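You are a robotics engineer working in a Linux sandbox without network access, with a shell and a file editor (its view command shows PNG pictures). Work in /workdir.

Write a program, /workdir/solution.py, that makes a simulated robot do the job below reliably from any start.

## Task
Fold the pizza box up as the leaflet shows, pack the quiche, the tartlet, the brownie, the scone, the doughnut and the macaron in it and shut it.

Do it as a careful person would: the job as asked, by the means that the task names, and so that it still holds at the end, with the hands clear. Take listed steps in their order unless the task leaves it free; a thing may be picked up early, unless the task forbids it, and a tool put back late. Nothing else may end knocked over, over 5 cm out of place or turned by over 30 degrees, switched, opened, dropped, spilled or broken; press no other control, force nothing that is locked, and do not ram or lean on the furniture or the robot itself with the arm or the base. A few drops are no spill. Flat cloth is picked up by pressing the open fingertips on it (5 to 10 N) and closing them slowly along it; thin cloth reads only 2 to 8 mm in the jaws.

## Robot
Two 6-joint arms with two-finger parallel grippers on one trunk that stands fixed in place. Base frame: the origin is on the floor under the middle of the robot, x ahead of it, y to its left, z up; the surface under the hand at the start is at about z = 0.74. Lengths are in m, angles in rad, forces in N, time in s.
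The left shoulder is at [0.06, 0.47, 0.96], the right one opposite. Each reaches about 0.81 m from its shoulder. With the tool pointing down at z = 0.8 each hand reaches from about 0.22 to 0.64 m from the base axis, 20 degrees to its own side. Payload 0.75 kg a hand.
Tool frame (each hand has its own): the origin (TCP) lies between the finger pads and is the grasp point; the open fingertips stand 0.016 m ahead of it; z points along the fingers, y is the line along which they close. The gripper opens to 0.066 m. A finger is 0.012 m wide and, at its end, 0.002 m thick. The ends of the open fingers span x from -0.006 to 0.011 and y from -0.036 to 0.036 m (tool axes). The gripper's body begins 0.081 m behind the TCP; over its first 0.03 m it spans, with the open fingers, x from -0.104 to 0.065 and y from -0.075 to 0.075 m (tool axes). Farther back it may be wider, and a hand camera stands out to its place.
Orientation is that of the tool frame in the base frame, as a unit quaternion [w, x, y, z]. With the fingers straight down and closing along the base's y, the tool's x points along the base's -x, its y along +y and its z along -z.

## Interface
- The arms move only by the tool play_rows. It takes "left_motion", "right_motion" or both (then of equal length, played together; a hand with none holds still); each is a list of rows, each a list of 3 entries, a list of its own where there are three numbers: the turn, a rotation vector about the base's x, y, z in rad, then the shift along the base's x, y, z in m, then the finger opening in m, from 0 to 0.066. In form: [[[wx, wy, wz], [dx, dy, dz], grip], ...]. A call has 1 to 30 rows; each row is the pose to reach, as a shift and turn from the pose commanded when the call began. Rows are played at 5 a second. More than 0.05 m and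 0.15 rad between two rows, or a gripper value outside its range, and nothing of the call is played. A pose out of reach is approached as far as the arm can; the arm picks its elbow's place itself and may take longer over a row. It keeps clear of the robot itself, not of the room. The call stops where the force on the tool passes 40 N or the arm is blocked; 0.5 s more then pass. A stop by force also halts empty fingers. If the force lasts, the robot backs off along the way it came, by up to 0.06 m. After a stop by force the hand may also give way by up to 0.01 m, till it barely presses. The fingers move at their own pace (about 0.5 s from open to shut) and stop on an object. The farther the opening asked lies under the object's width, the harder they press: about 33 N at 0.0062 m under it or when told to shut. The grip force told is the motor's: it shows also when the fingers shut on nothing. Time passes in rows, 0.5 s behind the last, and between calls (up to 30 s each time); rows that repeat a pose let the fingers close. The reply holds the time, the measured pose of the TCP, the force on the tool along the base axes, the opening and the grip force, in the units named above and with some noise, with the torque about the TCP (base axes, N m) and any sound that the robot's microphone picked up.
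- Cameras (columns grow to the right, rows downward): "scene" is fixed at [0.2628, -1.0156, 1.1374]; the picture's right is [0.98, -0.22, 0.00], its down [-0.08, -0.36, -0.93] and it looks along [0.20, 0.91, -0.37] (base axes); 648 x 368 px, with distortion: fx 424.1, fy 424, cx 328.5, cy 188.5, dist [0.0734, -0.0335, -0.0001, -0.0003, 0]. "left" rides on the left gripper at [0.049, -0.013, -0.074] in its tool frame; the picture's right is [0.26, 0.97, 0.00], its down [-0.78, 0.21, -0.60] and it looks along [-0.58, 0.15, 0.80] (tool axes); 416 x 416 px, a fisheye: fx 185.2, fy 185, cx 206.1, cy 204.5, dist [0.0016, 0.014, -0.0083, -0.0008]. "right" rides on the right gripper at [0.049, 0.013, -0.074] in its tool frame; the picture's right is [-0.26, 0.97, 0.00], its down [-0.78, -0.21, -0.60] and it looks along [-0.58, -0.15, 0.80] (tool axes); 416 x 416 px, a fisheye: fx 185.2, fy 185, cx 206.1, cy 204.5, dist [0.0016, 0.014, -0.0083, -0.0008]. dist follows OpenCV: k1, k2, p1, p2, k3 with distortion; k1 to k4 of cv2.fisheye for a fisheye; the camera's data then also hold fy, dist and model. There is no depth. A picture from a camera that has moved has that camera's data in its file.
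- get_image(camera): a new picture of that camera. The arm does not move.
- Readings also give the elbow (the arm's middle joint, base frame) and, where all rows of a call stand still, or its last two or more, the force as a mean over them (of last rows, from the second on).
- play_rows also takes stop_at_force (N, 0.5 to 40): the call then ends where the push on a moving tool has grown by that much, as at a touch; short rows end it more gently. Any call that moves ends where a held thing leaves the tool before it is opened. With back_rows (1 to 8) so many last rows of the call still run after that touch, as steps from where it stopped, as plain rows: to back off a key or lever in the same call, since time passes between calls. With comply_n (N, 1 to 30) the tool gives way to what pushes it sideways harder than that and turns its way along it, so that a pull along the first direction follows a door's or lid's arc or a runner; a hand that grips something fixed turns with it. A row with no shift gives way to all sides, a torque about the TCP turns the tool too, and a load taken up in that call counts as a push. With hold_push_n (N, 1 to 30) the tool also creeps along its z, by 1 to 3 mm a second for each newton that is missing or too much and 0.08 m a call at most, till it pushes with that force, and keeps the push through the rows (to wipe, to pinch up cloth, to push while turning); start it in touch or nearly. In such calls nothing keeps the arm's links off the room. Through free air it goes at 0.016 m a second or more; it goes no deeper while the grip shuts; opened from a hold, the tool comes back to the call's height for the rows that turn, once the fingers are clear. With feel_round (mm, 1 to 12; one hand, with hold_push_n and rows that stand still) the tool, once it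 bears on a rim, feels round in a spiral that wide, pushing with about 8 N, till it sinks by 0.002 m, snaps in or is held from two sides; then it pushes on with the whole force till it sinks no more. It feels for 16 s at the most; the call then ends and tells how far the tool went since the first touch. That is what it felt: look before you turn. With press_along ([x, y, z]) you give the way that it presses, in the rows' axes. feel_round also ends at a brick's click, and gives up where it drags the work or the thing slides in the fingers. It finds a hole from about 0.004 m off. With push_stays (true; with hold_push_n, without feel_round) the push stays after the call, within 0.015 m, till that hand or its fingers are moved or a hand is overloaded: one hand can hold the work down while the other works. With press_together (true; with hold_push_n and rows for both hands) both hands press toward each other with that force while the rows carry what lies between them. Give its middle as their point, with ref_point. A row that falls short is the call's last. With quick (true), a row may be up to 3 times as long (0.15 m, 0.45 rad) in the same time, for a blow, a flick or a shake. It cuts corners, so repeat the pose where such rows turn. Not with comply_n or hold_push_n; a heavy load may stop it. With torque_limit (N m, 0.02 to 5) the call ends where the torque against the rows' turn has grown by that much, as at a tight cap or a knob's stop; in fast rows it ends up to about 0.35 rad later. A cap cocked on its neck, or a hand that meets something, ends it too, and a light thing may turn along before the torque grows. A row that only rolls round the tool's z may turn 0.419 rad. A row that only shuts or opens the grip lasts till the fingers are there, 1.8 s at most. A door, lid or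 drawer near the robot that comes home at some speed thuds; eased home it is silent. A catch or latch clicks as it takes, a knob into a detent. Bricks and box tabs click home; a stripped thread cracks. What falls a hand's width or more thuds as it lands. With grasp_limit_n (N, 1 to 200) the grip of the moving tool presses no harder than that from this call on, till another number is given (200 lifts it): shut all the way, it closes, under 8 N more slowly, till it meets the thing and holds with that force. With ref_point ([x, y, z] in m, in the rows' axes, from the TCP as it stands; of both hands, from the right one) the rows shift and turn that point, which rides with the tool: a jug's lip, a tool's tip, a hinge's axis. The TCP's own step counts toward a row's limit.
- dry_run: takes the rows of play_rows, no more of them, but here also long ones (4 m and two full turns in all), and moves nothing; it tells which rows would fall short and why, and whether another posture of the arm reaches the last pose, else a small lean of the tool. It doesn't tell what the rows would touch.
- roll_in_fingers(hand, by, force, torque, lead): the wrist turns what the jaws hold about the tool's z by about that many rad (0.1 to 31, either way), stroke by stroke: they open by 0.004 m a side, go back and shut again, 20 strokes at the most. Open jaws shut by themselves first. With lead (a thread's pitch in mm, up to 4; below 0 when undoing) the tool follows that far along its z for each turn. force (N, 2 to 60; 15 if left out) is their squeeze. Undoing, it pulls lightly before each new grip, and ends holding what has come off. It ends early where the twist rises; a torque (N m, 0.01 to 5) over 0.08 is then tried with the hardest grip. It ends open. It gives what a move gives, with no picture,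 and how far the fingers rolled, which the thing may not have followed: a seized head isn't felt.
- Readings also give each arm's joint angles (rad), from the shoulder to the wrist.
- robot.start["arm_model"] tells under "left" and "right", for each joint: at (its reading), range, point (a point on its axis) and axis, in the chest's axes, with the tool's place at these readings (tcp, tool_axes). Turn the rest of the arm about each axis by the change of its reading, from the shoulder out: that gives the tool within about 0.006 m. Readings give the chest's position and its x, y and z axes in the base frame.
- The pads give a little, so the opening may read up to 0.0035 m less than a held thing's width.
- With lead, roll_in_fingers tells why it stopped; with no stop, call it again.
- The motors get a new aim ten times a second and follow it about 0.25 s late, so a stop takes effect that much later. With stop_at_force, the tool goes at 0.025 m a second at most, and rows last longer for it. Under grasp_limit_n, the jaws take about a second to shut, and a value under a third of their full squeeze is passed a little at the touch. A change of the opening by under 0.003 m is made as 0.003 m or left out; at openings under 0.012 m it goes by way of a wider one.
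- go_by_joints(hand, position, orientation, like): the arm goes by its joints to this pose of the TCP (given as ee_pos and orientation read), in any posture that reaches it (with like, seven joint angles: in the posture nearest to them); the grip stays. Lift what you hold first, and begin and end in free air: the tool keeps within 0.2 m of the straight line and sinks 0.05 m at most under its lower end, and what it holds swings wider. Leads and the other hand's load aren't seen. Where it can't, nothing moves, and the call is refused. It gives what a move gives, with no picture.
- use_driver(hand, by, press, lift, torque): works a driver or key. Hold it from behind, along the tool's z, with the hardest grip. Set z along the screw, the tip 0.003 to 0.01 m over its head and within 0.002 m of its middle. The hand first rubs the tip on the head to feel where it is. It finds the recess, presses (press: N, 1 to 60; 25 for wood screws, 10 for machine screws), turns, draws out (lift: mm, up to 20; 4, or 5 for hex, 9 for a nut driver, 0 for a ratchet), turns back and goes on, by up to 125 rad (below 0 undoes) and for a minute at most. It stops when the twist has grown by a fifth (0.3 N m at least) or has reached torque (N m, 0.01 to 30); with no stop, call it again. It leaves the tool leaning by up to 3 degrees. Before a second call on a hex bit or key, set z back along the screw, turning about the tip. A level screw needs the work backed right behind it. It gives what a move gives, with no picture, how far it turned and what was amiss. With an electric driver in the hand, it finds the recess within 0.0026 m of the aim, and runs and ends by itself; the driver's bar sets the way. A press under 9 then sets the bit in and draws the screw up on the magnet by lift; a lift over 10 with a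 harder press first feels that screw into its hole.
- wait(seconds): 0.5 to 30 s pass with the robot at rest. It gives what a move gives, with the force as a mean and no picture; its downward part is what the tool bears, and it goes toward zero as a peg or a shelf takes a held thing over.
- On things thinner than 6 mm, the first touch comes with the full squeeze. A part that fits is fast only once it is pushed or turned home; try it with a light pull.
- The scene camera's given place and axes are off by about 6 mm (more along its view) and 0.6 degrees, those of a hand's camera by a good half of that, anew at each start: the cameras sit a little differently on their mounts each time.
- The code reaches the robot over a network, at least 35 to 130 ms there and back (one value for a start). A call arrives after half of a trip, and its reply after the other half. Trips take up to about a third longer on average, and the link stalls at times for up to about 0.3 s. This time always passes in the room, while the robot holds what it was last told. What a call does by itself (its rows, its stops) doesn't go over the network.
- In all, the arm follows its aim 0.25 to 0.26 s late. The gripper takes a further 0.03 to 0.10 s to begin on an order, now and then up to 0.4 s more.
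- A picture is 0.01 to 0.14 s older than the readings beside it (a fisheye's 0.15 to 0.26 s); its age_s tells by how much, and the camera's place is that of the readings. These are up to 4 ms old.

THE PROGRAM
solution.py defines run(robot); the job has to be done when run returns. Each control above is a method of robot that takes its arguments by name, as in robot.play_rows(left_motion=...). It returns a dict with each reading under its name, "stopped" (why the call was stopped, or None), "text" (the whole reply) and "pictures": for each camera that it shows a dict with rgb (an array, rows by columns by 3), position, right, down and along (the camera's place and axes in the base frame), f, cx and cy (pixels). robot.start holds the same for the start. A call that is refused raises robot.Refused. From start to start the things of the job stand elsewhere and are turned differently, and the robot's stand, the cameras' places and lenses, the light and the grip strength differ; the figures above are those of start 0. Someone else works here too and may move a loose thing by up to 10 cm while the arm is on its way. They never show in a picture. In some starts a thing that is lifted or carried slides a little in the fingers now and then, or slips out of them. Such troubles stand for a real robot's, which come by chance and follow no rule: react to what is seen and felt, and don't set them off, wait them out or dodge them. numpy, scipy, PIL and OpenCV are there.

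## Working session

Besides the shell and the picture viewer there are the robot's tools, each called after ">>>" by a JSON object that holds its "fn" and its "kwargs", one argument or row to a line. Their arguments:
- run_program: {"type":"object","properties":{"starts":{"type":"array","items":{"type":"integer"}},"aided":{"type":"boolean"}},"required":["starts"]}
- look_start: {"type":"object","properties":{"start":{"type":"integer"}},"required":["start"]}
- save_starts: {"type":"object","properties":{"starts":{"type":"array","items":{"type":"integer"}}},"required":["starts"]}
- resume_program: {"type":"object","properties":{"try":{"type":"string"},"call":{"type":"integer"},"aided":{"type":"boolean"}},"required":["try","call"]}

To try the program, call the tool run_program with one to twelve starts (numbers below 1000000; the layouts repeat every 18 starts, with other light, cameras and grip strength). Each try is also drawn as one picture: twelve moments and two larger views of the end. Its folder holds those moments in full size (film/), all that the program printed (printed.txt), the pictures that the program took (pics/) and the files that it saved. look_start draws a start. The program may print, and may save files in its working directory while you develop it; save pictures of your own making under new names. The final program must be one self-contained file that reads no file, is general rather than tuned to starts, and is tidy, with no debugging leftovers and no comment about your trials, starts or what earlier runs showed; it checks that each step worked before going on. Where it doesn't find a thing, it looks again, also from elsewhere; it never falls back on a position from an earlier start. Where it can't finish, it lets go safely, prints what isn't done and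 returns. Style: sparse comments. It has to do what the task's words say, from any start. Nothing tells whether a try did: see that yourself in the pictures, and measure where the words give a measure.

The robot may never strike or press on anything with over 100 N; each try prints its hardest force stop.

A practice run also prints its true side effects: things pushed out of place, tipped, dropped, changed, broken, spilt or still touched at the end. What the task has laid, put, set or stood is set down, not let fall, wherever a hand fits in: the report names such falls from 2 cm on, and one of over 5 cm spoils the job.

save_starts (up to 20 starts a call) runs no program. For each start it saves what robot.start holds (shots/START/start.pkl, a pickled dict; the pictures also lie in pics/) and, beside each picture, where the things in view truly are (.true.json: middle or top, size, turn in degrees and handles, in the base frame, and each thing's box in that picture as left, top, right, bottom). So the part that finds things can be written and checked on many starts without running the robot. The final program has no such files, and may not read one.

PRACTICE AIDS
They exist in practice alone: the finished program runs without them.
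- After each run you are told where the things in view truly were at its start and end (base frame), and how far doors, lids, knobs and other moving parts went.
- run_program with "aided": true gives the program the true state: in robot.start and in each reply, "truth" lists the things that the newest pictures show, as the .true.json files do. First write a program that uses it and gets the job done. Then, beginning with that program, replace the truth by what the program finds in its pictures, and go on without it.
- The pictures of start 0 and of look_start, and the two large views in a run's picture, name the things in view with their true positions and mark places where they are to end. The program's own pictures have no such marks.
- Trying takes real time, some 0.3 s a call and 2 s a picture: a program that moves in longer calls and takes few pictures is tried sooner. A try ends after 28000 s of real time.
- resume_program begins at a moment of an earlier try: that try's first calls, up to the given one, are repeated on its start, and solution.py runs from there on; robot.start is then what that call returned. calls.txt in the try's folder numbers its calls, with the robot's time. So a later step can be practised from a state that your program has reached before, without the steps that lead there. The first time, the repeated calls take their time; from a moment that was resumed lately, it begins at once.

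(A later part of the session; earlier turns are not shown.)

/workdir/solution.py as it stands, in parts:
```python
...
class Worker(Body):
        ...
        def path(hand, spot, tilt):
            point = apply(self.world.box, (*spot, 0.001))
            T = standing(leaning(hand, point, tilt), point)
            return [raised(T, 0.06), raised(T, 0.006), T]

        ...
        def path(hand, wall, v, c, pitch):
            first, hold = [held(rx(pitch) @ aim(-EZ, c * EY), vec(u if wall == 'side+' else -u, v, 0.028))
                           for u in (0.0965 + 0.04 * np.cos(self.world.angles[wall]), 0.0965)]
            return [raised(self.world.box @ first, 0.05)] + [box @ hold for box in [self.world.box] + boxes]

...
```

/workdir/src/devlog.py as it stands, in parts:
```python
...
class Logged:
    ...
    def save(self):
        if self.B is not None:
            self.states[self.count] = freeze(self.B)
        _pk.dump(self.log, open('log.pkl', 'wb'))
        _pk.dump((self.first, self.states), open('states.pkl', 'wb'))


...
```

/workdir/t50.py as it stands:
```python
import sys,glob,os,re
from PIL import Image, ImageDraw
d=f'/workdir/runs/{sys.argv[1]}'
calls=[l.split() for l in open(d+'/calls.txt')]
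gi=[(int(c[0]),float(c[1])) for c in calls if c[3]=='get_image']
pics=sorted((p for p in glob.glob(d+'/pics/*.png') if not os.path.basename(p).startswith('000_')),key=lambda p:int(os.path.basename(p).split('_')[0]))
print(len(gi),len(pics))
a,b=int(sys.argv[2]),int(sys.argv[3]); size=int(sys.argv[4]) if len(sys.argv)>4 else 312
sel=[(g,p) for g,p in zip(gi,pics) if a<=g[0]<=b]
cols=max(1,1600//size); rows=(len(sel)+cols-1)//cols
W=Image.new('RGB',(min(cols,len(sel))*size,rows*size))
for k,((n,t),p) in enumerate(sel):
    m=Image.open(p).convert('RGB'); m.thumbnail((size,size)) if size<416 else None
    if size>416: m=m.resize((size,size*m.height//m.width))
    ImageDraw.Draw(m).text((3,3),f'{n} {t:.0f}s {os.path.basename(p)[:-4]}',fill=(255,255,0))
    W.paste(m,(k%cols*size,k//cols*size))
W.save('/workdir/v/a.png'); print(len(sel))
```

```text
truly, at the start (base frame, m): pizza box middle [0.407, -0.22, 0.741], turned -172.0 degrees; quiche middle [0.401, 0.252, 0.759], turned -91.0 degrees; pizza box inside top [0.407, -0.222, 0.743], turned -172.0 degrees; tartlet middle [0.399, 0.17, 0.759], turned -91.0 degrees; brownie middle [0.483, 0.249, 0.76], turned -91.0 degrees; scone middle [0.481, 0.167, 0.763], turned -91.0 degrees; doughnut middle [0.565, 0.247, 0.761], turned -91.0 degrees; macaron middle [0.563, 0.165, 0.761], turned -91.0 degrees; pizza box right front ear middle [0.269, -0.111, 0.741], turned to -0.0 degrees (shut 90.0, open 0.0); pizza box inner wall middle [0.382, -0.039, 0.741], turned to 0.0 degrees (shut 90.0, open 0.0); pizza box wall top middle [0.386, -0.066, 0.741], turned to -0.0 degrees (shut 90.0, open 0.0); pizza box front wall middle [0.389, -0.094, 0.741], turned to -0.0 degrees (shut 90.0, open 0.0); pizza box right side middle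 [0.287, -0.237, 0.741], turned to 0.0 degrees (shut 90.0, open 0.0); pizza box left front ear middle [0.51, -0.077, 0.741], turned to -0.0 degrees (shut 90.0, open 0.0); pastry board middle [0.482, 0.208, 0.745], turned -91.0 degrees; pizza box left side middle [0.528, -0.203, 0.741], turned to 0.0 degrees (shut 90.0, open 0.0)
truly, at the end (base frame, m): pizza box inside top [0.363, -0.044, 0.743], turned 179.0 degrees; pizza box back wall middle [0.361, -0.145, 0.767], turned to 87.6 degrees (shut 90.0, open 0.0); pastry board middle [0.482, 0.208, 0.745], turned -91.0 degrees; pizza box wall top middle [0.365, 0.056, 0.791], turned to 91.7 degrees (shut 90.0, open 0.0); pizza box lid middle [0.363, -0.05, 0.788], turned to 94.4 degrees (shut 90.0, open 0.0); pizza box right lid wing middle [0.271, -0.045, 0.768], turned to 90.9 degrees (shut 90.0, open 0.0); pizza box right side middle [0.266, -0.041, 0.767], turned to 89.6 degrees (shut 90.0, open 0.0); pizza box front wall middle [0.365, 0.059, 0.767], turned to 89.4 degrees (shut 90.0, open 0.0); pizza box inner wall middle [0.365, 0.052, 0.767], turned to 87.7 degrees (shut 90.0, open 0.0); pizza box left side middle [0.459, -0.045, 0.767], turned to 89.6 degrees (shut 90.0, open 0.0)
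truly, parts that move: pizza box right front ear turns from 90 (shut) to 0 (open) degrees: -0 at the start, -10 to 172 on the way, 89.6 at the end; pizza box inner wall turns from 90 (shut) to 0 (open) degrees: 0 at the start, 0 to 110.2 on the way, 87.7 at the end; pizza box wall top turns from 90 (shut) to 0 (open) degrees: -0 at the start, -0.3 to 98.5 on the way, 91.7 at the end; pizza box front wall turns from 90 (shut) to 0 (open) degrees: -0 at the start, -0 to 91.1 on the way, 89.4 at the end; pizza box right side turns from 90 (shut) to 0 (open) degrees: 0 at the start, 0 to 139.4 on the way, 89.6 at the end; pizza box left front ear turns from 90 (shut) to 0 (open) degrees: -0 at the start, -15 to 172 on the way, 89.6 at the end; pizza box left side turns from 90 (shut) to 0 (open) degrees: 0 at the start, -0.1 to 141.8 on the way, 89.6 at the end; pizza box right back ear turns from 90 (shut) to 0 (open) degrees: 0 at the start, -10 to 172 on the way, 89.4 at the end
folding the side+: stopped in row 3 (right hand): the force on the tool passed its limit at 40 N (the readings are from after the stop); the commanded pose is now the measured one
folding the flap: stopped in row 3 (right hand): the force on the tool passed its limit at 48 N (the readings are from after the stop); the commanded pose is now the measured one
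The box is folded, packed and shut.

start 194: the program ran to its end; ended at 1182 s after 744 calls; force stops 0; side effects: none; picture: runs/157_start194/film.png
truly, at the start (base frame, m): pizza box middle [0.448, -0.256, 0.741], turned 166.0 degrees; quiche middle [0.541, 0.11, 0.759], turned 98.0 degrees; pizza box inside top [0.448, -0.258, 0.743], turned 166.0 degrees; tartlet middle [0.529, 0.192, 0.759], turned 98.0 degrees; brownie middle [0.459, 0.099, 0.76], turned 98.0 degrees; scone middle [0.448, 0.18, 0.763], turned 98.0 degrees; doughnut middle [0.378, 0.087, 0.761], turned 98.0 degrees; macaron middle [0.367, 0.168, 0.761], turned 98.0 degrees; pastry board middle [0.454, 0.139, 0.745], turned 98.0 degrees; pizza box right front ear middle [0.36, -0.103, 0.741], turned to -0.0 degrees (shut 90.0, open 0.0); pizza box right side middle [0.33, -0.227, 0.741], turned to 0.0 degrees (shut 90.0, open 0.0); pizza box front wall middle [0.478, -0.133, 0.741], turned to -0.0 degrees (shut 90.0, open 0.0); pizza box wall top middle [0.485, -0.106, 0.741], turned to -0.0 degrees (shut 90.0, open 0.0); pizza box inner wall middle [0.492, -0.078, 0.741], turned to 0.0 degrees (shut 90.0, open 0.0); pizza box right back ear middle [0.3, -0.35, 0.741], turned to 0.0 degrees (shut 90.0, open 0.0)
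truly, at the end (base frame, m): pizza box middle [0.363, -0.068, 0.741], turned 178.0 degrees; pizza box inside top [0.363, -0.07, 0.743], turned 178.0 degrees; pizza box right back ear middle [0.292, -0.164, 0.767], turned to 89.4 degrees (shut 90.0, open 0.0); pizza box back wall middle [0.36, -0.171, 0.767], turned to 87.6 degrees (shut 90.0, open 0.0); pizza box lid middle [0.363, -0.075, 0.788], turned to 94.3 degrees (shut 90.0, open 0.0); pizza box right lid wing middle [0.272, -0.07, 0.768], turned to 93.4 degrees (shut 90.0, open 0.0); pizza box right side middle [0.266, -0.065, 0.767], turned to 89.6 degrees (shut 90.0, open 0.0); pastry board middle [0.454, 0.139, 0.745], turned 98.0 degrees; pizza box wall top middle [0.366, 0.031, 0.792], turned to 89.6 degrees (shut 90.0, open 0.0); pizza box right front ear middle [0.298, 0.032, 0.767], turned to 89.6 degrees (shut 90.0, open 0.0); pizza box front wall middle [0.366, 0.034, 0.767], turned to 89.4 degrees (shut 90.0, open 0.0); pizza box inner wall middle [0.366, 0.027, 0.767], turned to 89.5 degrees (shut 90.0, open 0.0); pizza box left side middle [0.46, -0.071, 0.767], turned to 89.6 degrees (shut 90.0, open 0.0)
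truly, parts that move: pizza box right front ear turns from 90 (shut) to 0 (open) degrees: -0 at the start, -6.6 to 168.9 on the way, 89.6 at the end; pizza box right side turns from 90 (shut) to 0 (open) degrees: 0 at the start, 0 to 137.8 on the way, 89.6 at the end; pizza box front wall turns from 90 (shut) to 0 (open) degrees: -0 at the start, -0 to 90.8 on the way, 89.4 at the end; pizza box wall top turns from 90 (shut) to 0 (open) degrees: -0 at the start, -0.2 to 97.4 on the way, 89.6 at the end; pizza box inner wall turns from 90 (shut) to 0 (open) degrees: 0 at the start, 0 to 110.9 on the way, 89.5 at the end; pizza box right back ear turns from 90 (shut) to 0 (open) degrees: 0 at the start, -6.6 to 172 on the way, 89.4 at the end; pizza box back wall turns from 90 (shut) to 0 (open) degrees: -0 at the start, -2.3 to 90.5 on the way, 87.6 at the end; pizza box left side turns from 90 (shut) to 0 (open) degrees: 0 at the start, 0 to 137.7 on the way, 89.6 at the end
The box is folded, packed and shut.

start 195: the program ran to its end; ended at 1022 s after 669 calls; force stops 0; side effects: bake macaron broken; picture: runs/157_start195/film.png
truly, at the start (base frame, m): pizza box middle [0.385, -0.156, 0.741], turned -178.0 degrees; quiche middle [0.52, 0.246, 0.759], turned 143.0 degrees; pizza box inside top [0.385, -0.158, 0.743], turned -178.0 degrees; tartlet middle [0.454, 0.294, 0.759], turned 143.0 degrees; brownie middle [0.471, 0.18, 0.76], turned 143.0 degrees; scone middle [0.405, 0.229, 0.763], turned 143.0 degrees; doughnut middle [0.422, 0.114, 0.761], turned 143.0 degrees; macaron middle [0.356, 0.163, 0.761], turned 143.0 degrees; pastry board middle [0.438, 0.204, 0.745], turned 143.0 degrees; pizza box inner wall middle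 [0.379, 0.027, 0.741], turned to 0.0 degrees (shut 90.0, open 0.0); pizza box wall top middle [0.38, -0.001, 0.741], turned to -0.0 degrees (shut 90.0, open 0.0); pizza box front wall middle [0.381, -0.03, 0.741], turned to -0.0 degrees (shut 90.0, open 0.0); pizza box right front ear middle [0.26, -0.033, 0.741], turned to -0.0 degrees (shut 90.0, open 0.0); pizza box right side middle [0.263, -0.16, 0.741], turned to 0.0 degrees (shut 90.0, open 0.0); pizza box left front ear middle [0.503, -0.026, 0.741], turned to -0.0 degrees (shut 90.0, open 0.0); pizza box left side middle [0.506, -0.153, 0.741], turned to 0.0 degrees (shut 90.0, open 0.0)
truly, at the end (base frame, m): pizza box middle [0.365, -0.131, 0.742], turned 169.0 degrees; quiche middle [0.522, 0.26, 0.759], turned 140.0 degrees; pizza box inside top [0.364, -0.132, 0.743], turned 169.0 degrees; tartlet middle [0.458, 0.312, 0.759], turned 141.0 degrees; brownie middle [0.469, 0.196, 0.76], turned 141.0 degrees; scone middle [0.406, 0.248, 0.763], turned 141.0 degrees; doughnut middle [0.418, 0.133, 0.761], turned 140.0 degrees; macaron middle [-7.057, -13.653, -59.991], turned 147.0 degrees; pizza box right back ear middle [0.278, -0.214, 0.767], turned to 89.5 degrees (shut 90.0, open 0.0); pizza box lid middle [0.315, -0.374, 0.741], turned to 0.0 degrees (shut 90.0, open 0.0); pizza box right lid wing middle [0.205, -0.355, 0.742], turned to 0.1 degrees (shut 90.0, open 0.0); pizza box back wall middle [0.34, -0.255, 0.742], turned to -0.0 degrees (shut 90.0, open 0.0); pizza box left back ear middle [0.412, -0.242, 0.767], turned to 87.9 degrees (shut 90.0, open 0.0); pizza box lid flap middle [0.292, -0.489, 0.742], turned to 0.1 degrees (shut 90.0, open 0.0); pizza box left lid wing middle [0.424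, -0.4, 0.742], turned to 0.7 degrees (shut 90.0, open 0.0); pastry board middle [0.438, 0.223, 0.745], turned 141.0 degrees
truly, parts that move: pizza box inner wall turns from 90 (shut) to 0 (open) degrees: 0 at the start, 0 to 109.6 on the way, 86.1 at the end; pizza box wall top turns from 90 (shut) to 0 (open) degrees: -0 at the start, -0.2 to 98.5 on the way, 93.1 at the end; pizza box front wall turns from 90 (shut) to 0 (open) degrees: -0 at the start, -0 to 91 on the way, 89.4 at the end; pizza box right front ear turns from 90 (shut) to 0 (open) degrees: -0 at the start, -8.8 to 172 on the way, 89.6 at the end; pizza box right side turns from 90 (shut) to 0 (open) degrees: 0 at the start, 0 to 138.8 on the way, 89.7 at the end; pizza box left front ear turns from 90 (shut) to 0 (open) degrees: -0 at the start, -4.9 to 172 on the way, 89.6 at the end; pizza box left side turns from 90 (shut) to 0 (open) degrees: 0 at the start, 0 to 136.9 on the way, 89.7 at the end; pizza box back wall turns from 90 (shut) to 0 (open) degrees: -0 at the start, -2.7 to 0.4 on the way, -0 at the end
locking the front wall: the card does not give way
locking the front wall: row 1 (row 1: the arm would meet the robot's body; short by 0.008 m and 0.017 rad)
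locking the front wall: row 1 (row 1: the arm would meet the robot's body; short by 0.006 m and 0.017 rad)
locking the front wall: row 2 (row 2: the arm would meet the robot's body; short by 0.01 m and 0.105 rad)
Not done: locking the front wall, folding the flap, folding the wing-, folding the wing+, folding the back wall, packing the quiche, packing the tartlet, packing the brownie, packing the scone, packing the doughnut, packing the macaron, shutting the lid

start 196: the program ran to its end; ended at 1371 s after 850 calls; force stops 0; side effects: none; picture: runs/157_start196/film.png
truly, at the start (base frame, m): pizza box middle [0.301, -0.146, 0.741], turned 173.0 degrees; quiche middle [0.577, 0.133, 0.759], turned 32.0 degrees; pizza box inside top [0.301, -0.148, 0.743], turned 173.0 degrees; tartlet middle [0.647, 0.177, 0.759], turned 32.0 degrees; brownie middle [0.533, 0.202, 0.76], turned 32.0 degrees; scone middle [0.603, 0.246, 0.763], turned 32.0 degrees; doughnut middle [0.49, 0.271, 0.761], turned 32.0 degrees; macaron middle [0.559, 0.315, 0.761], turned 32.0 degrees; pizza box front wall middle [0.317, -0.02, 0.741], turned to -0.0 degrees (shut 90.0, open 0.0); pizza box wall top middle [0.321, 0.008, 0.741], turned to -0.0 degrees (shut 90.0, open 0.0); pizza box inner wall middle [0.324, 0.035, 0.741], turned to 0.0 degrees (shut 90.0, open 0.0); pizza box left front ear middle [0.438, -0.035, 0.741], turned to -0.0 degrees (shut 90.0, open 0.0); pizza box left side middle [0.422, -0.162, 0.741], turned to 0.0 degrees (shut 90.0, open 0.0); pizza box right front ear middle [0.197, -0.004, 0.741], turned to -0.0 degrees (shut 90.0, open 0.0); pizza box right side middle [0.18, -0.131, 0.741], turned to 0.0 degrees (shut 90.0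, open 0.0); pastry board middle [0.568, 0.224, 0.745], turned 32.0 degrees
truly, at the end (base frame, m): pizza box middle [0.363, -0.04, 0.741], turned 179.0 degrees; pizza box inside top [0.363, -0.042, 0.743], turned 179.0 degrees; pizza box back wall middle [0.362, -0.143, 0.767], turned to 87.6 degrees (shut 90.0, open 0.0); pizza box wall top middle [0.365, 0.059, 0.791], turned to 90.7 degrees (shut 90.0, open 0.0); pizza box front wall middle [0.365, 0.062, 0.767], turned to 89.4 degrees (shut 90.0, open 0.0); pizza box lid middle [0.363, -0.047, 0.788], turned to 94.4 degrees (shut 90.0, open 0.0); pizza box right lid wing middle [0.272, -0.043, 0.768], turned to 91.5 degrees (shut 90.0, open 0.0); pizza box inner wall middle [0.365, 0.055, 0.767], turned to 88.5 degrees (shut 90.0, open 0.0); pizza box right side middle [0.267, -0.039, 0.767], turned to 89.6 degrees (shut 90.0, open 0.0); pastry board middle [0.568, 0.224, 0.745], turned 32.0 degrees; pizza box left side middle [0.46, -0.041, 0.767], turned to 89.6 degrees (shut 90.0, open 0.0)
truly, parts that move: pizza box front wall turns from 90 (shut) to 0 (open) degrees: -0 at the start, -1.5 to 91.1 on the way, 89.4 at the end; pizza box wall top turns from 90 (shut) to 0 (open) degrees: -0 at the start, -0.2 to 98.3 on the way, 90.7 at the end; pizza box inner wall turns from 90 (shut) to 0 (open) degrees: 0 at the start, -0.1 to 109.9 on the way, 88.5 at the end; pizza box left front ear turns from 90 (shut) to 0 (open) degrees: -0 at the start, -20.7 to 172 on the way, 89.6 at the end; pizza box left side turns from 90 (shut) to 0 (open) degrees: 0 at the start, 0 to 143.8 on the way, 89.6 at the end; pizza box right front ear turns from 90 (shut) to 0 (open) degrees: -0 at the start, -7 to 172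 on the way, 89.6 at the end; pizza box right side turns from 90 (shut) to 0 (open) degrees: 0 at the start, 0 to 138 on the way, 89.6 at the end; pizza box back wall turns from 90 (shut) to 0 (open) degrees: -0 at the start, -12 to 90.5 on the way, 87.6 at the end
folding the back ear-: the ear is in the way
The box is folded, packed and shut.

start 197: the program ran to its end; ended at 1234 s after 745 calls; force stops 1, the hardest at 40 N; side effects: none; picture: runs/157_start197/film.png
truly, at the start (base frame, m): pizza box middle [0.394, -0.216, 0.741], turned 166.0 degrees; quiche middle [0.491, 0.295, 0.759], turned -146.0 degrees; pizza box inside top [0.394, -0.217, 0.743], turned 166.0 degrees; tartlet middle [0.423, 0.249, 0.759], turned -146.0 degrees; brownie middle [0.537, 0.226, 0.76], turned -146.0 degrees; scone middle [0.469, 0.181, 0.763], turned -146.0 degrees; doughnut middle [0.582, 0.158, 0.761], turned -146.0 degrees; pastry board middle [0.503, 0.204, 0.745], turned -146.0 degrees; pizza box right front ear middle [0.306, -0.063, 0.741], turned to -0.0 degrees (shut 90.0, open 0.0); pizza box right side middle [0.276, -0.187, 0.741], turned to 0.0 degrees (shut 90.0, open 0.0); pizza box front wall middle [0.424, -0.092, 0.741], turned to -0.0 degrees (shut 90.0, open 0.0); pizza box wall top middle [0.431, -0.065, 0.741], turned to -0.0 degrees (shut 90.0, open 0.0); pizza box inner wall middle [0.437, -0.038, 0.741], turned to 0.0 degrees (shut 90.0, open 0.0); pizza box right back ear middle [0.247, -0.31, 0.741], turned to 0.0 degrees (shut 90.0, open 0.0); pizza box back wall middle [0.365, -0.339, 0.741], turned to -0.0 degrees (shut 90.0, open 0.0); pizza box left front ear middle [0.542, -0.12, 0.741], turned to -0.0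 degrees (shut 90.0, open 0.0)
truly, at the end (base frame, m): pizza box middle [0.367, -0.047, 0.741], turned 179.0 degrees; pizza box inside top [0.367, -0.049, 0.743], turned 179.0 degrees; pizza box back wall middle [0.365, -0.15, 0.767], turned to 87.6 degrees (shut 90.0, open 0.0); pizza box lid middle [0.367, -0.054, 0.788], turned to 94.3 degrees (shut 90.0, open 0.0); pizza box wall top middle [0.369, 0.051, 0.792], turned to 89.0 degrees (shut 90.0, open 0.0); pastry board middle [0.503, 0.204, 0.745], turned -146.0 degrees; pizza box right lid wing middle [0.275, -0.05, 0.768], turned to 92.3 degrees (shut 90.0, open 0.0); pizza box right side middle [0.27, -0.045, 0.767], turned to 89.6 degrees (shut 90.0, open 0.0); pizza box front wall middle [0.369, 0.055, 0.767], turned to 89.4 degrees (shut 90.0, open 0.0); pizza box inner wall middle [0.369, 0.048, 0.767], turned to 90.2 degrees (shut 90.0, open 0.0); pizza box left side middle [0.463, -0.049, 0.767], turned to 89.6 degrees (shut 90.0, open 0.0)
truly, parts that move: pizza box right front ear turns from 90 (shut) to 0 (open) degrees: -0 at the start, -5.8 to 172 on the way, 89.6 at the end; pizza box right side turns from 90 (shut) to 0 (open) degrees: 0 at the start, 0 to 137.4 on the way, 89.6 at the end; pizza box front wall turns from 90 (shut) to 0 (open) degrees: -0 at the start, -0 to 91.1 on the way, 89.4 at the end; pizza box wall top turns from 90 (shut) to 0 (open) degrees: -0 at the start, -0.3 to 98.5 on the way, 89 at the end; pizza box inner wall turns from 90 (shut) to 0 (open) degrees: 0 at the start, -0.1 to 109.7 on the way, 90.2 at the end; pizza box right back ear turns from 90 (shut) to 0 (open) degrees: 0 at the start, -5.8 to 170.5 on the way, 89.5 at the end; pizza box back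 wall turns from 90 (shut) to 0 (open) degrees: -0 at the start, -1.9 to 90.5 on the way, 87.6 at the end; pizza box left front ear turns from 90 (shut) to 0 (open) degrees: -0 at the start, -12 to 172 on the way, 89.6 at the end
folding the side-: stopped in row 6 (right hand): the force on the tool passed its limit at 40 N (the readings are from after the stop); the commanded pose is now the measured one
The box is folded, packed and shut.

start 198: the program ran to its end; ended at 1213 s after 755 calls; force stops 0; side effects: none; picture: runs/157_start198/film.png
truly, at the start (base frame, m): pizza box middle [0.435, -0.171, 0.741], turned 179.0 degrees; quiche middle [0.557, 0.168, 0.759], turned -24.0 degrees; pizza box inside top [0.435, -0.173, 0.743], turned 179.0 degrees; tartlet middle [0.632, 0.136, 0.759], turned -24.0 degrees; brownie middle [0.589, 0.244, 0.76], turned -24.0 degrees; scone middle [0.665, 0.211, 0.763], turned -24.0 degrees; doughnut middle [0.622, 0.319, 0.761], turned -24.0 degrees; macaron middle [0.697, 0.286, 0.761], turned -24.0 degrees; pizza box right side middle [0.313, -0.169, 0.741], turned to 0.0 degrees (shut 90.0, open 0.0); pizza box right front ear middle [0.316, -0.042, 0.741], turned to -0.0 degrees (shut 90.0, open 0.0); pizza box front wall middle [0.437, -0.045, 0.741], turned to -0.0 degrees (shut 90.0, open 0.0); pizza box wall top middle [0.438, -0.016, 0.741], turned to -0.0 degrees (shut 90.0, open 0.0); pizza box inner wall middle [0.438, 0.012, 0.741], turned to 0.0 degrees (shut 90.0, open 0.0); pizza box right back ear middle [0.311, -0.295, 0.741], turned to 0.0 degrees (shut 90.0, open 0.0); pizza box back wall middle [0.432, -0.298, 0.741], turned to -0.0 degrees (shut 90.0, open 0.0);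 pizza box left side middle [0.556, -0.174, 0.741], turned to 0.0 degrees (shut 90.0, open 0.0)
truly, at the end (base frame, m): pizza box middle [0.37, -0.034, 0.741], turned -179.0 degrees; pizza box inside top [0.37, -0.036, 0.743], turned -179.0 degrees; pizza box back wall middle [0.371, -0.137, 0.767], turned to 87.6 degrees (shut 90.0, open 0.0); pizza box wall top middle [0.369, 0.064, 0.792], turned to 90.2 degrees (shut 90.0, open 0.0); pizza box front wall middle [0.369, 0.067, 0.767], turned to 89.4 degrees (shut 90.0, open 0.0); pizza box lid middle [0.37, -0.041, 0.788], turned to 94.3 degrees (shut 90.0, open 0.0); pizza box right lid wing middle [0.279, -0.04, 0.768], turned to 94.2 degrees (shut 90.0, open 0.0); pizza box inner wall middle [0.369, 0.06, 0.767], turned to 89.0 degrees (shut 90.0, open 0.0); pizza box right side middle [0.273, -0.035, 0.767], turned to 89.6 degrees (shut 90.0, open 0.0); pizza box left side middle [0.467, -0.033, 0.767], turned to 89.6 degrees (shut 90.0, open 0.0); pastry board middle [0.627, 0.227, 0.745], turned -24.0 degrees
truly, parts that move: pizza box right side turns from 90 (shut) to 0 (open) degrees: 0 at the start, 0 to 140.8 on the way, 89.6 at the end; pizza box right front ear turns from 90 (shut) to 0 (open) degrees: -0 at the start, -13 to 172 on the way, 89.6 at the end; pizza box front wall turns from 90 (shut) to 0 (open) degrees: -0 at the start, -1.7 to 91.1 on the way, 89.4 at the end; pizza box wall top turns from 90 (shut) to 0 (open) degrees: -0 at the start, -0.2 to 97.4 on the way, 90.2 at the end; pizza box inner wall turns from 90 (shut) to 0 (open) degrees: 0 at the start, 0 to 109.3 on the way, 89 at the end; pizza box right back ear turns from 90 (shut) to 0 (open) degrees: 0 at the start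, -13 to 169.3 on the way, 89.4 at the end; pizza box back wall turns from 90 (shut) to 0 (open) degrees: -0 at the start, -1.2 to 90.5 on the way, 87.6 at the end; pizza box left side turns from 90 (shut) to 0 (open) degrees: 0 at the start, 0 to 138.1 on the way, 89.6 at the end
The box is folded, packed and shut.
```

```bash
cd /workdir; cmp solution.py sol_157.py && cmp solution.py runs/157_start198/solution.py && echo same; python3 - <<'E'
import glob,os,numpy as np,cv2
from PIL import Image, ImageDraw
def pink(a):
    h=cv2.cvtColor(a,cv2.COLOR_RGB2HSV)
    return ((h[...,0]>150)&(h[...,0]<175)&(h[...,1]>70)&(h[...,2]>110)).sum()
S=[185]+[s for s in range(188,199) if s!=195]
W=Image.new('RGB',(4*360,3*360))
for k,s in enumerate(S):
    pics=sorted(glob.glob(f'runs/157_start{s}/pics/*.png'),key=lambda p:int(os.path.basename(p).split('_')[0]))
    n=int(os.path.basename(pics[-1]).split('_')[0])
    best=next(p for p in pics[::-1] if p.endswith('left.png') and int(os.path.basename(p).split('_')[0])<n-45 and pink(np.array(Image.open(p).convert('RGB')))>300)
    m=Image.open(best).convert('RGB').resize((360,360)); ImageDraw.Draw(m).text((3,3),f'{s} {os.path.basename(best)}',fill=(255,255,0))
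    W.paste(m,(k%4*360,k//4*360))
W.save('v/b.png')
E
ls runs/157_start195/film; grep get_image runs/157_start195/calls.txt | awk '{printf "%s:%d ", $1,$2}' | tail -c 700
```

```text
same
00_0s.png
01_39s.png
02_77s.png
03_117s.png
04_168s.png
05_237s.png
06_370s.png
07_514s.png
08_669s.png
09_782s.png
10_922s.png
11_1022s.png
6:66 46:82 49:85 61:105 64:110 69:116 72:121 84:142 87:147 92:153 96:159 107:187 110:192 113:196 118:203 128:217 131:221 143:242 146:245 159:265 162:269 167:276 172:284 179:292 187:307 194:319 202:329 210:344 217:355 224:364 232:378 237:387 242:394 247:401 255:415 259:422 262:425 267:438 272:445 277:453 283:459 307:497 311:501 316:511 321:517 326:525 332:532 368:580 384:602 387:606 394:621 400:629 414:648 417:652 420:655 427:670 433:678 447:695 463:717 466:722 469:725 474:735 483:746 486:750 493:764 499:773 511:790 515:794 537:820 540:825 545:835 550:841 553:845 556:849 563:863 569:871 581:887 595:907 598:912 601:915 606:926 615:937 618:940 625:956 631:965 643:981 659:1004 662:1009 665:1012 
```

View /workdir/v/b.png

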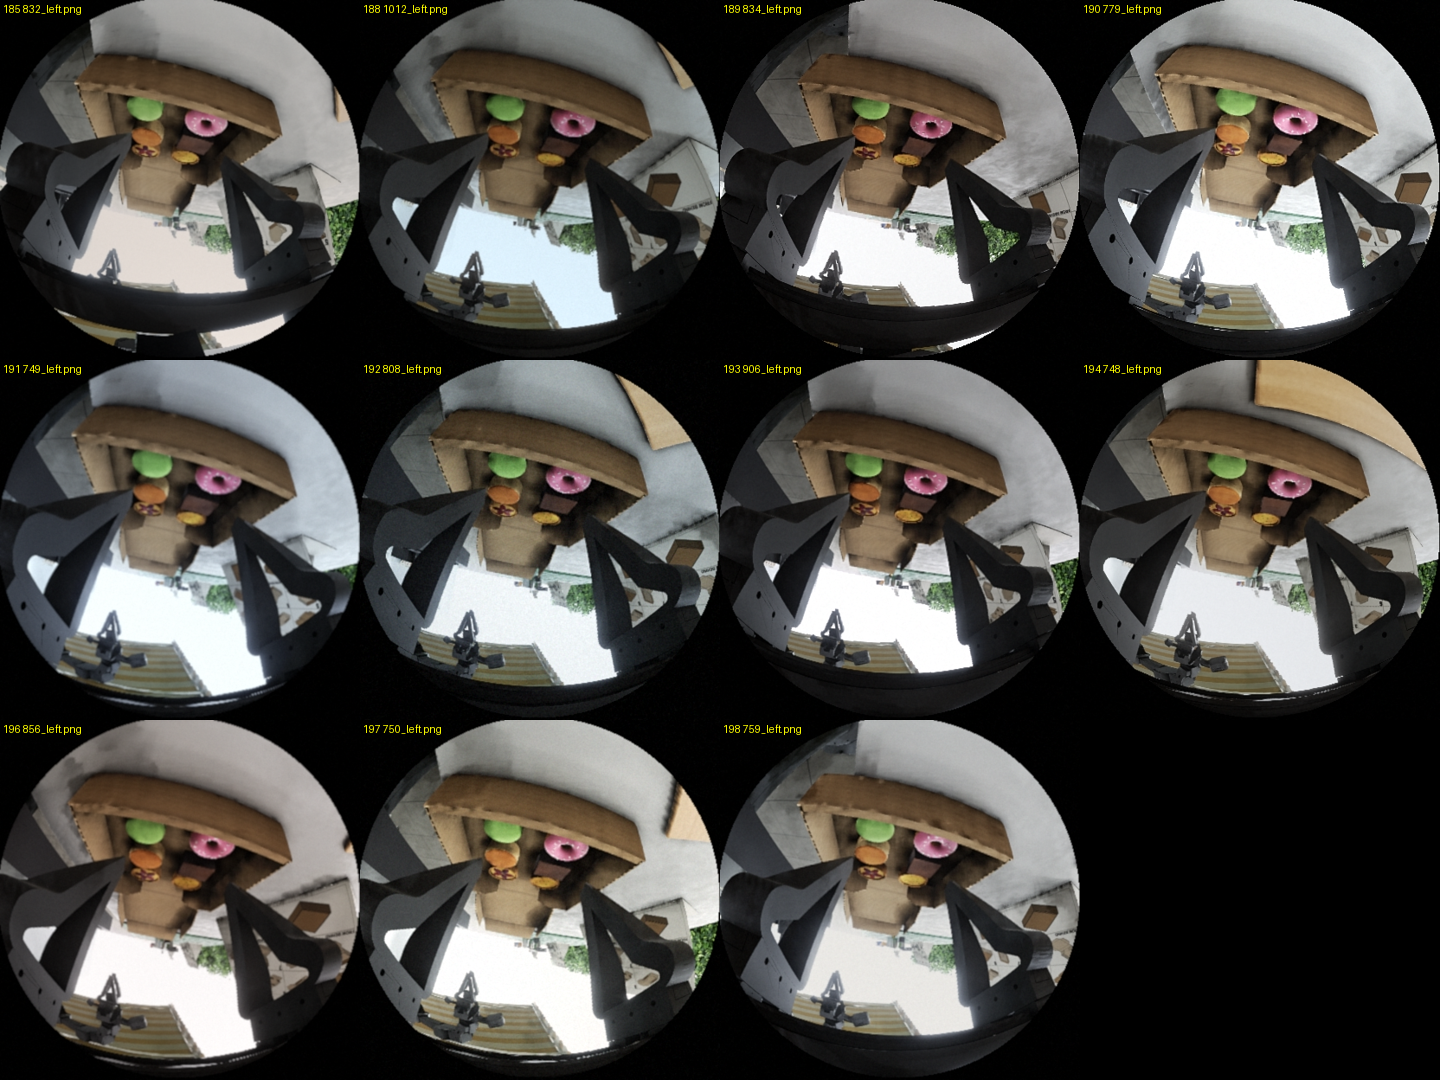

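View /workdir/runs/157_start195/film.png

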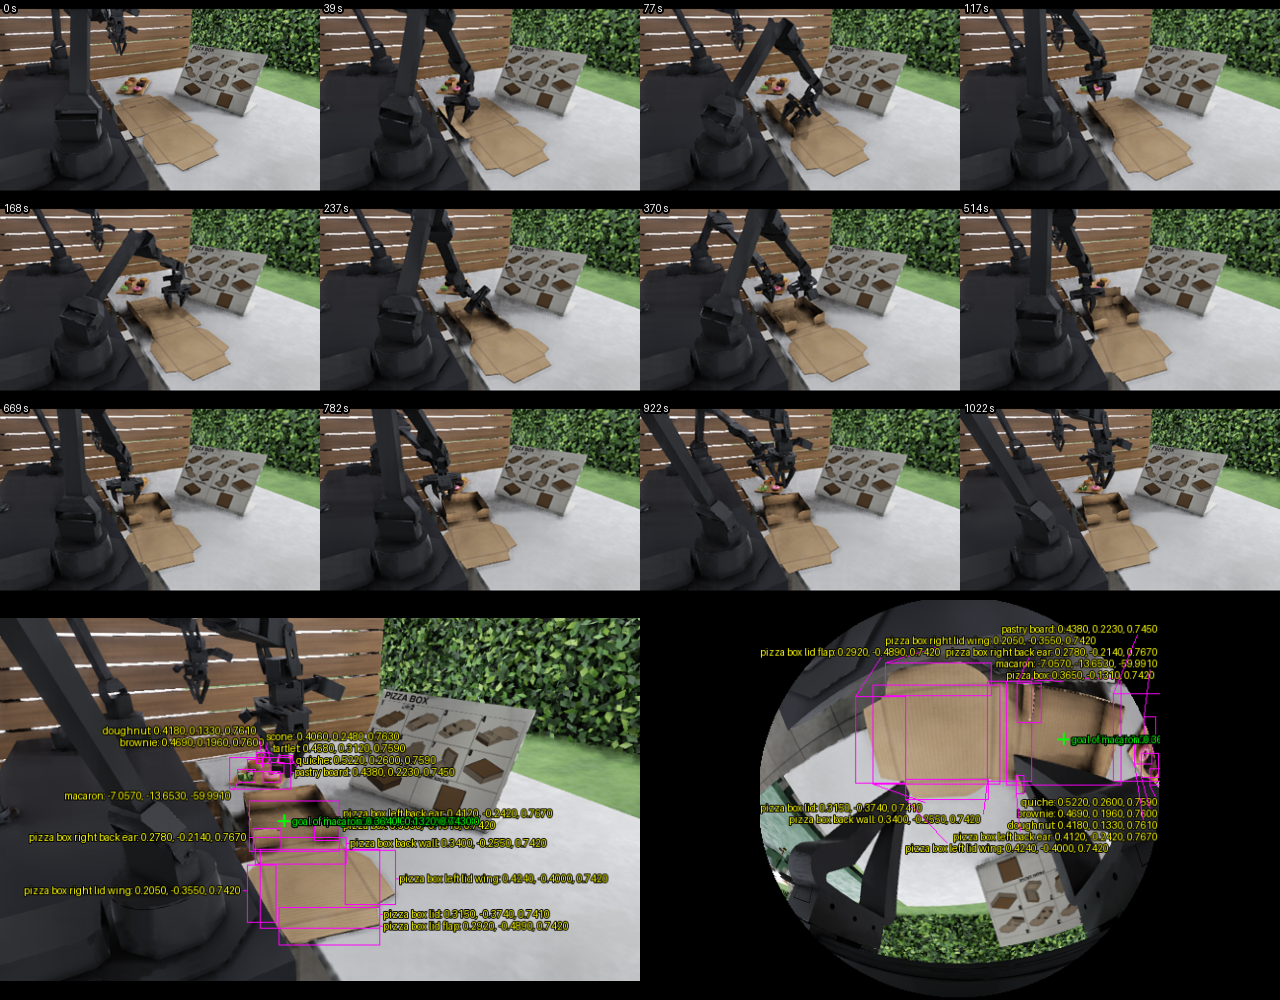

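```bash
cd /workdir; python3 t50.py 157_start195 300 670 200 >/dev/null; python3 - <<'E'
import glob,os
from PIL import Image, ImageDraw
d='/workdir/runs/157_start195'
calls=[l.split() for l in open(d+'/calls.txt')]
gi=[(int(c[0]),float(c[1])) for c in calls if c[3]=='get_image']
pics=sorted((p for p in glob.glob(d+'/pics/*.png') if not os.path.basename(p).startswith('000_')),key=lambda p:int(os.path.basename(p).split('_')[0]))
sel=[(g,p) for g,p in zip(gi,pics) if g[0] in (326,332,368,384,394,400,414,427,447,463,474,511,545,595,606,665)]
W=Image.new('RGB',(4*400,4*400))
for k,((n,t),p) in enumerate(sel):
    m=Image.open(p).convert('RGB'); m.thumbnail((400,400)); ImageDraw.Draw(m).text((3,3),f'{n} {t:.0f}s {os.path.basename(p)[:-4]}',fill=(255,255,0)); W.paste(m,(k%4*400,k//4*400))
W.save('/workdir/v/a.png')
E
```

```text
(no output)
```

View /workdir/v/a.png

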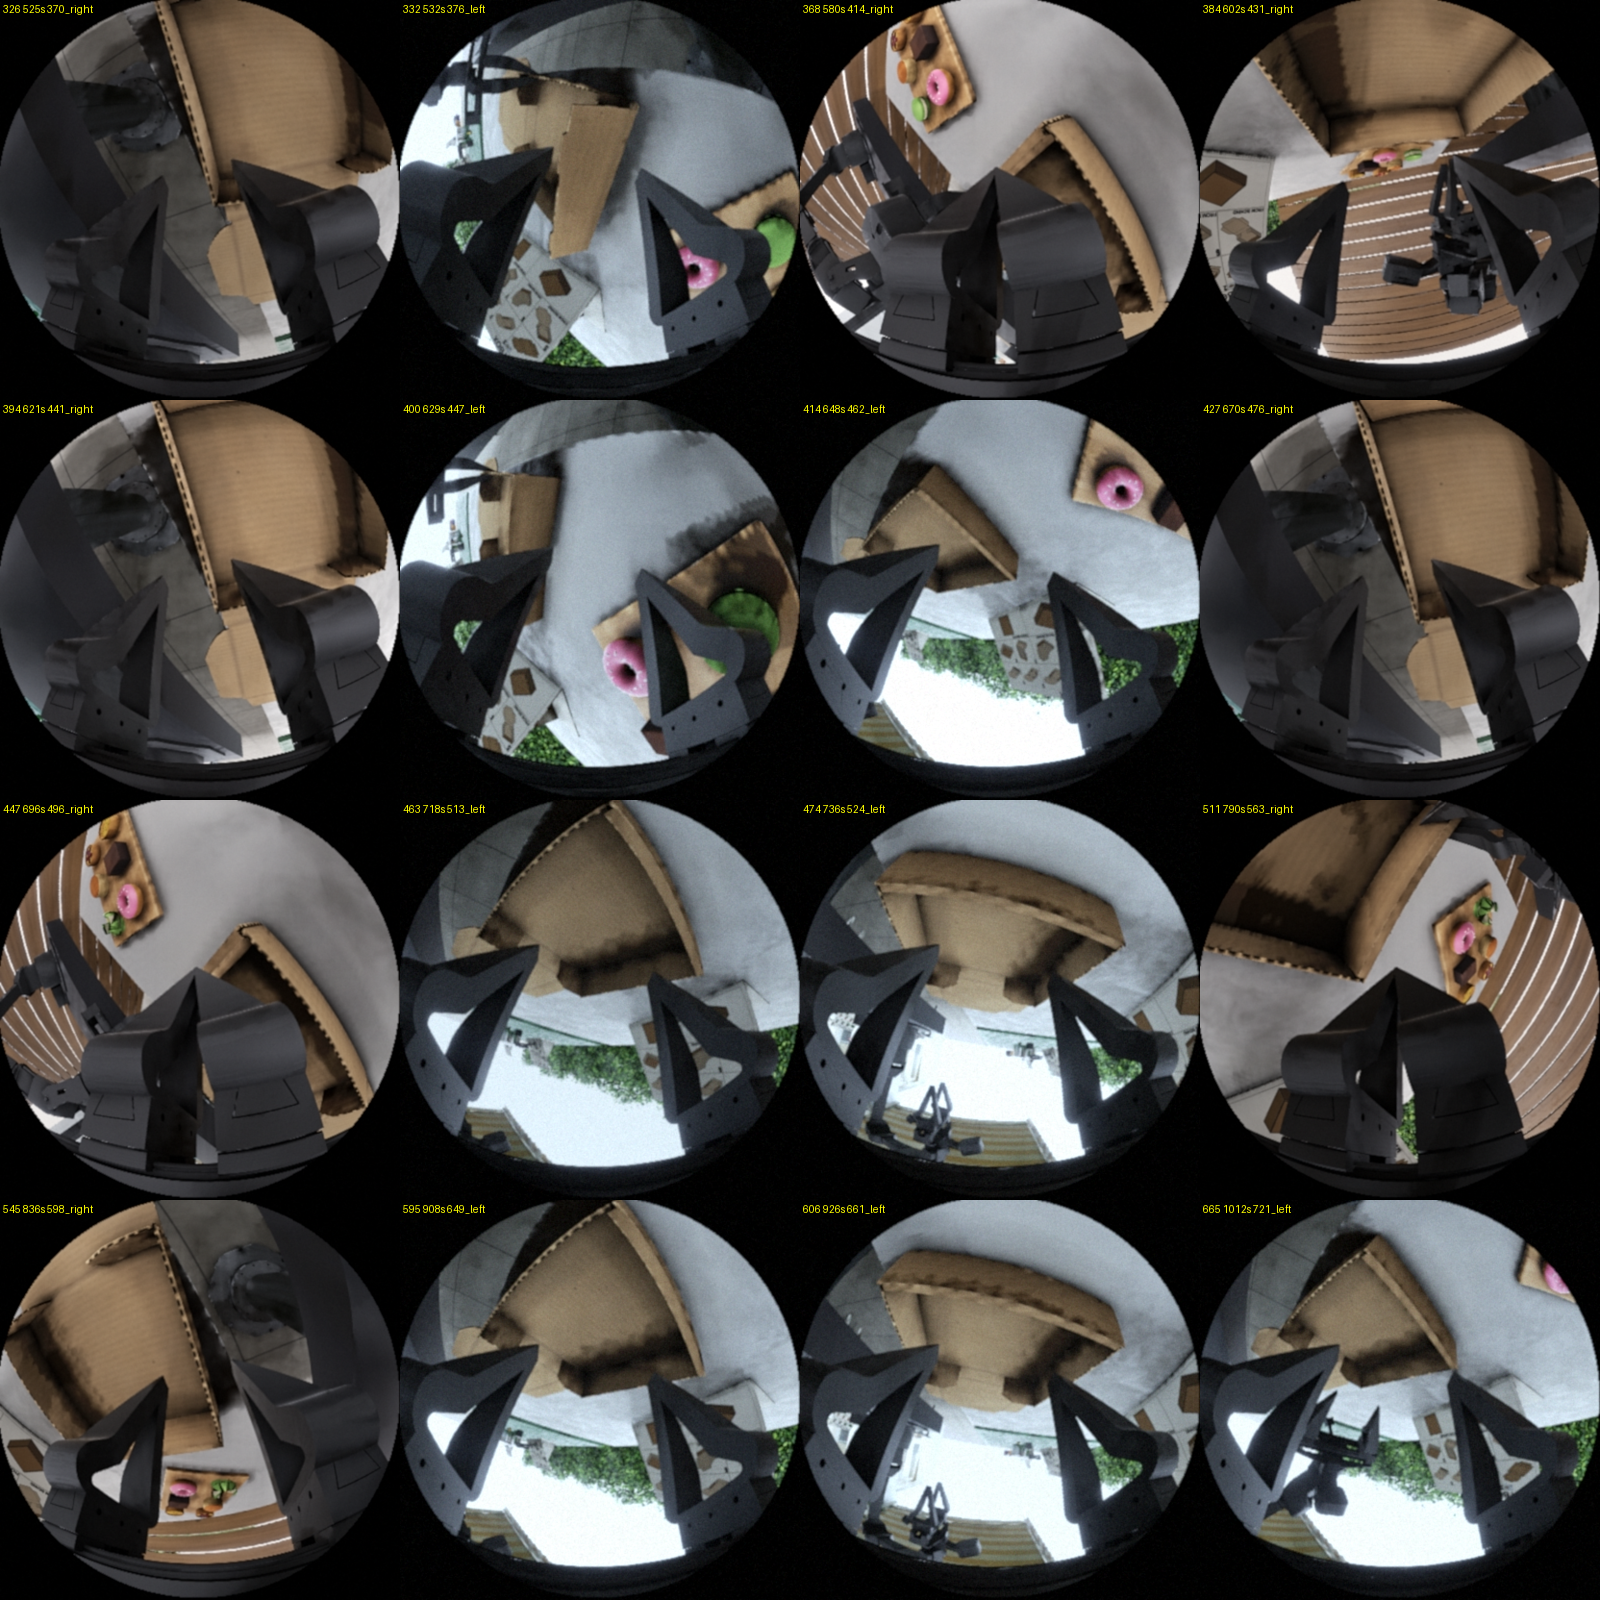

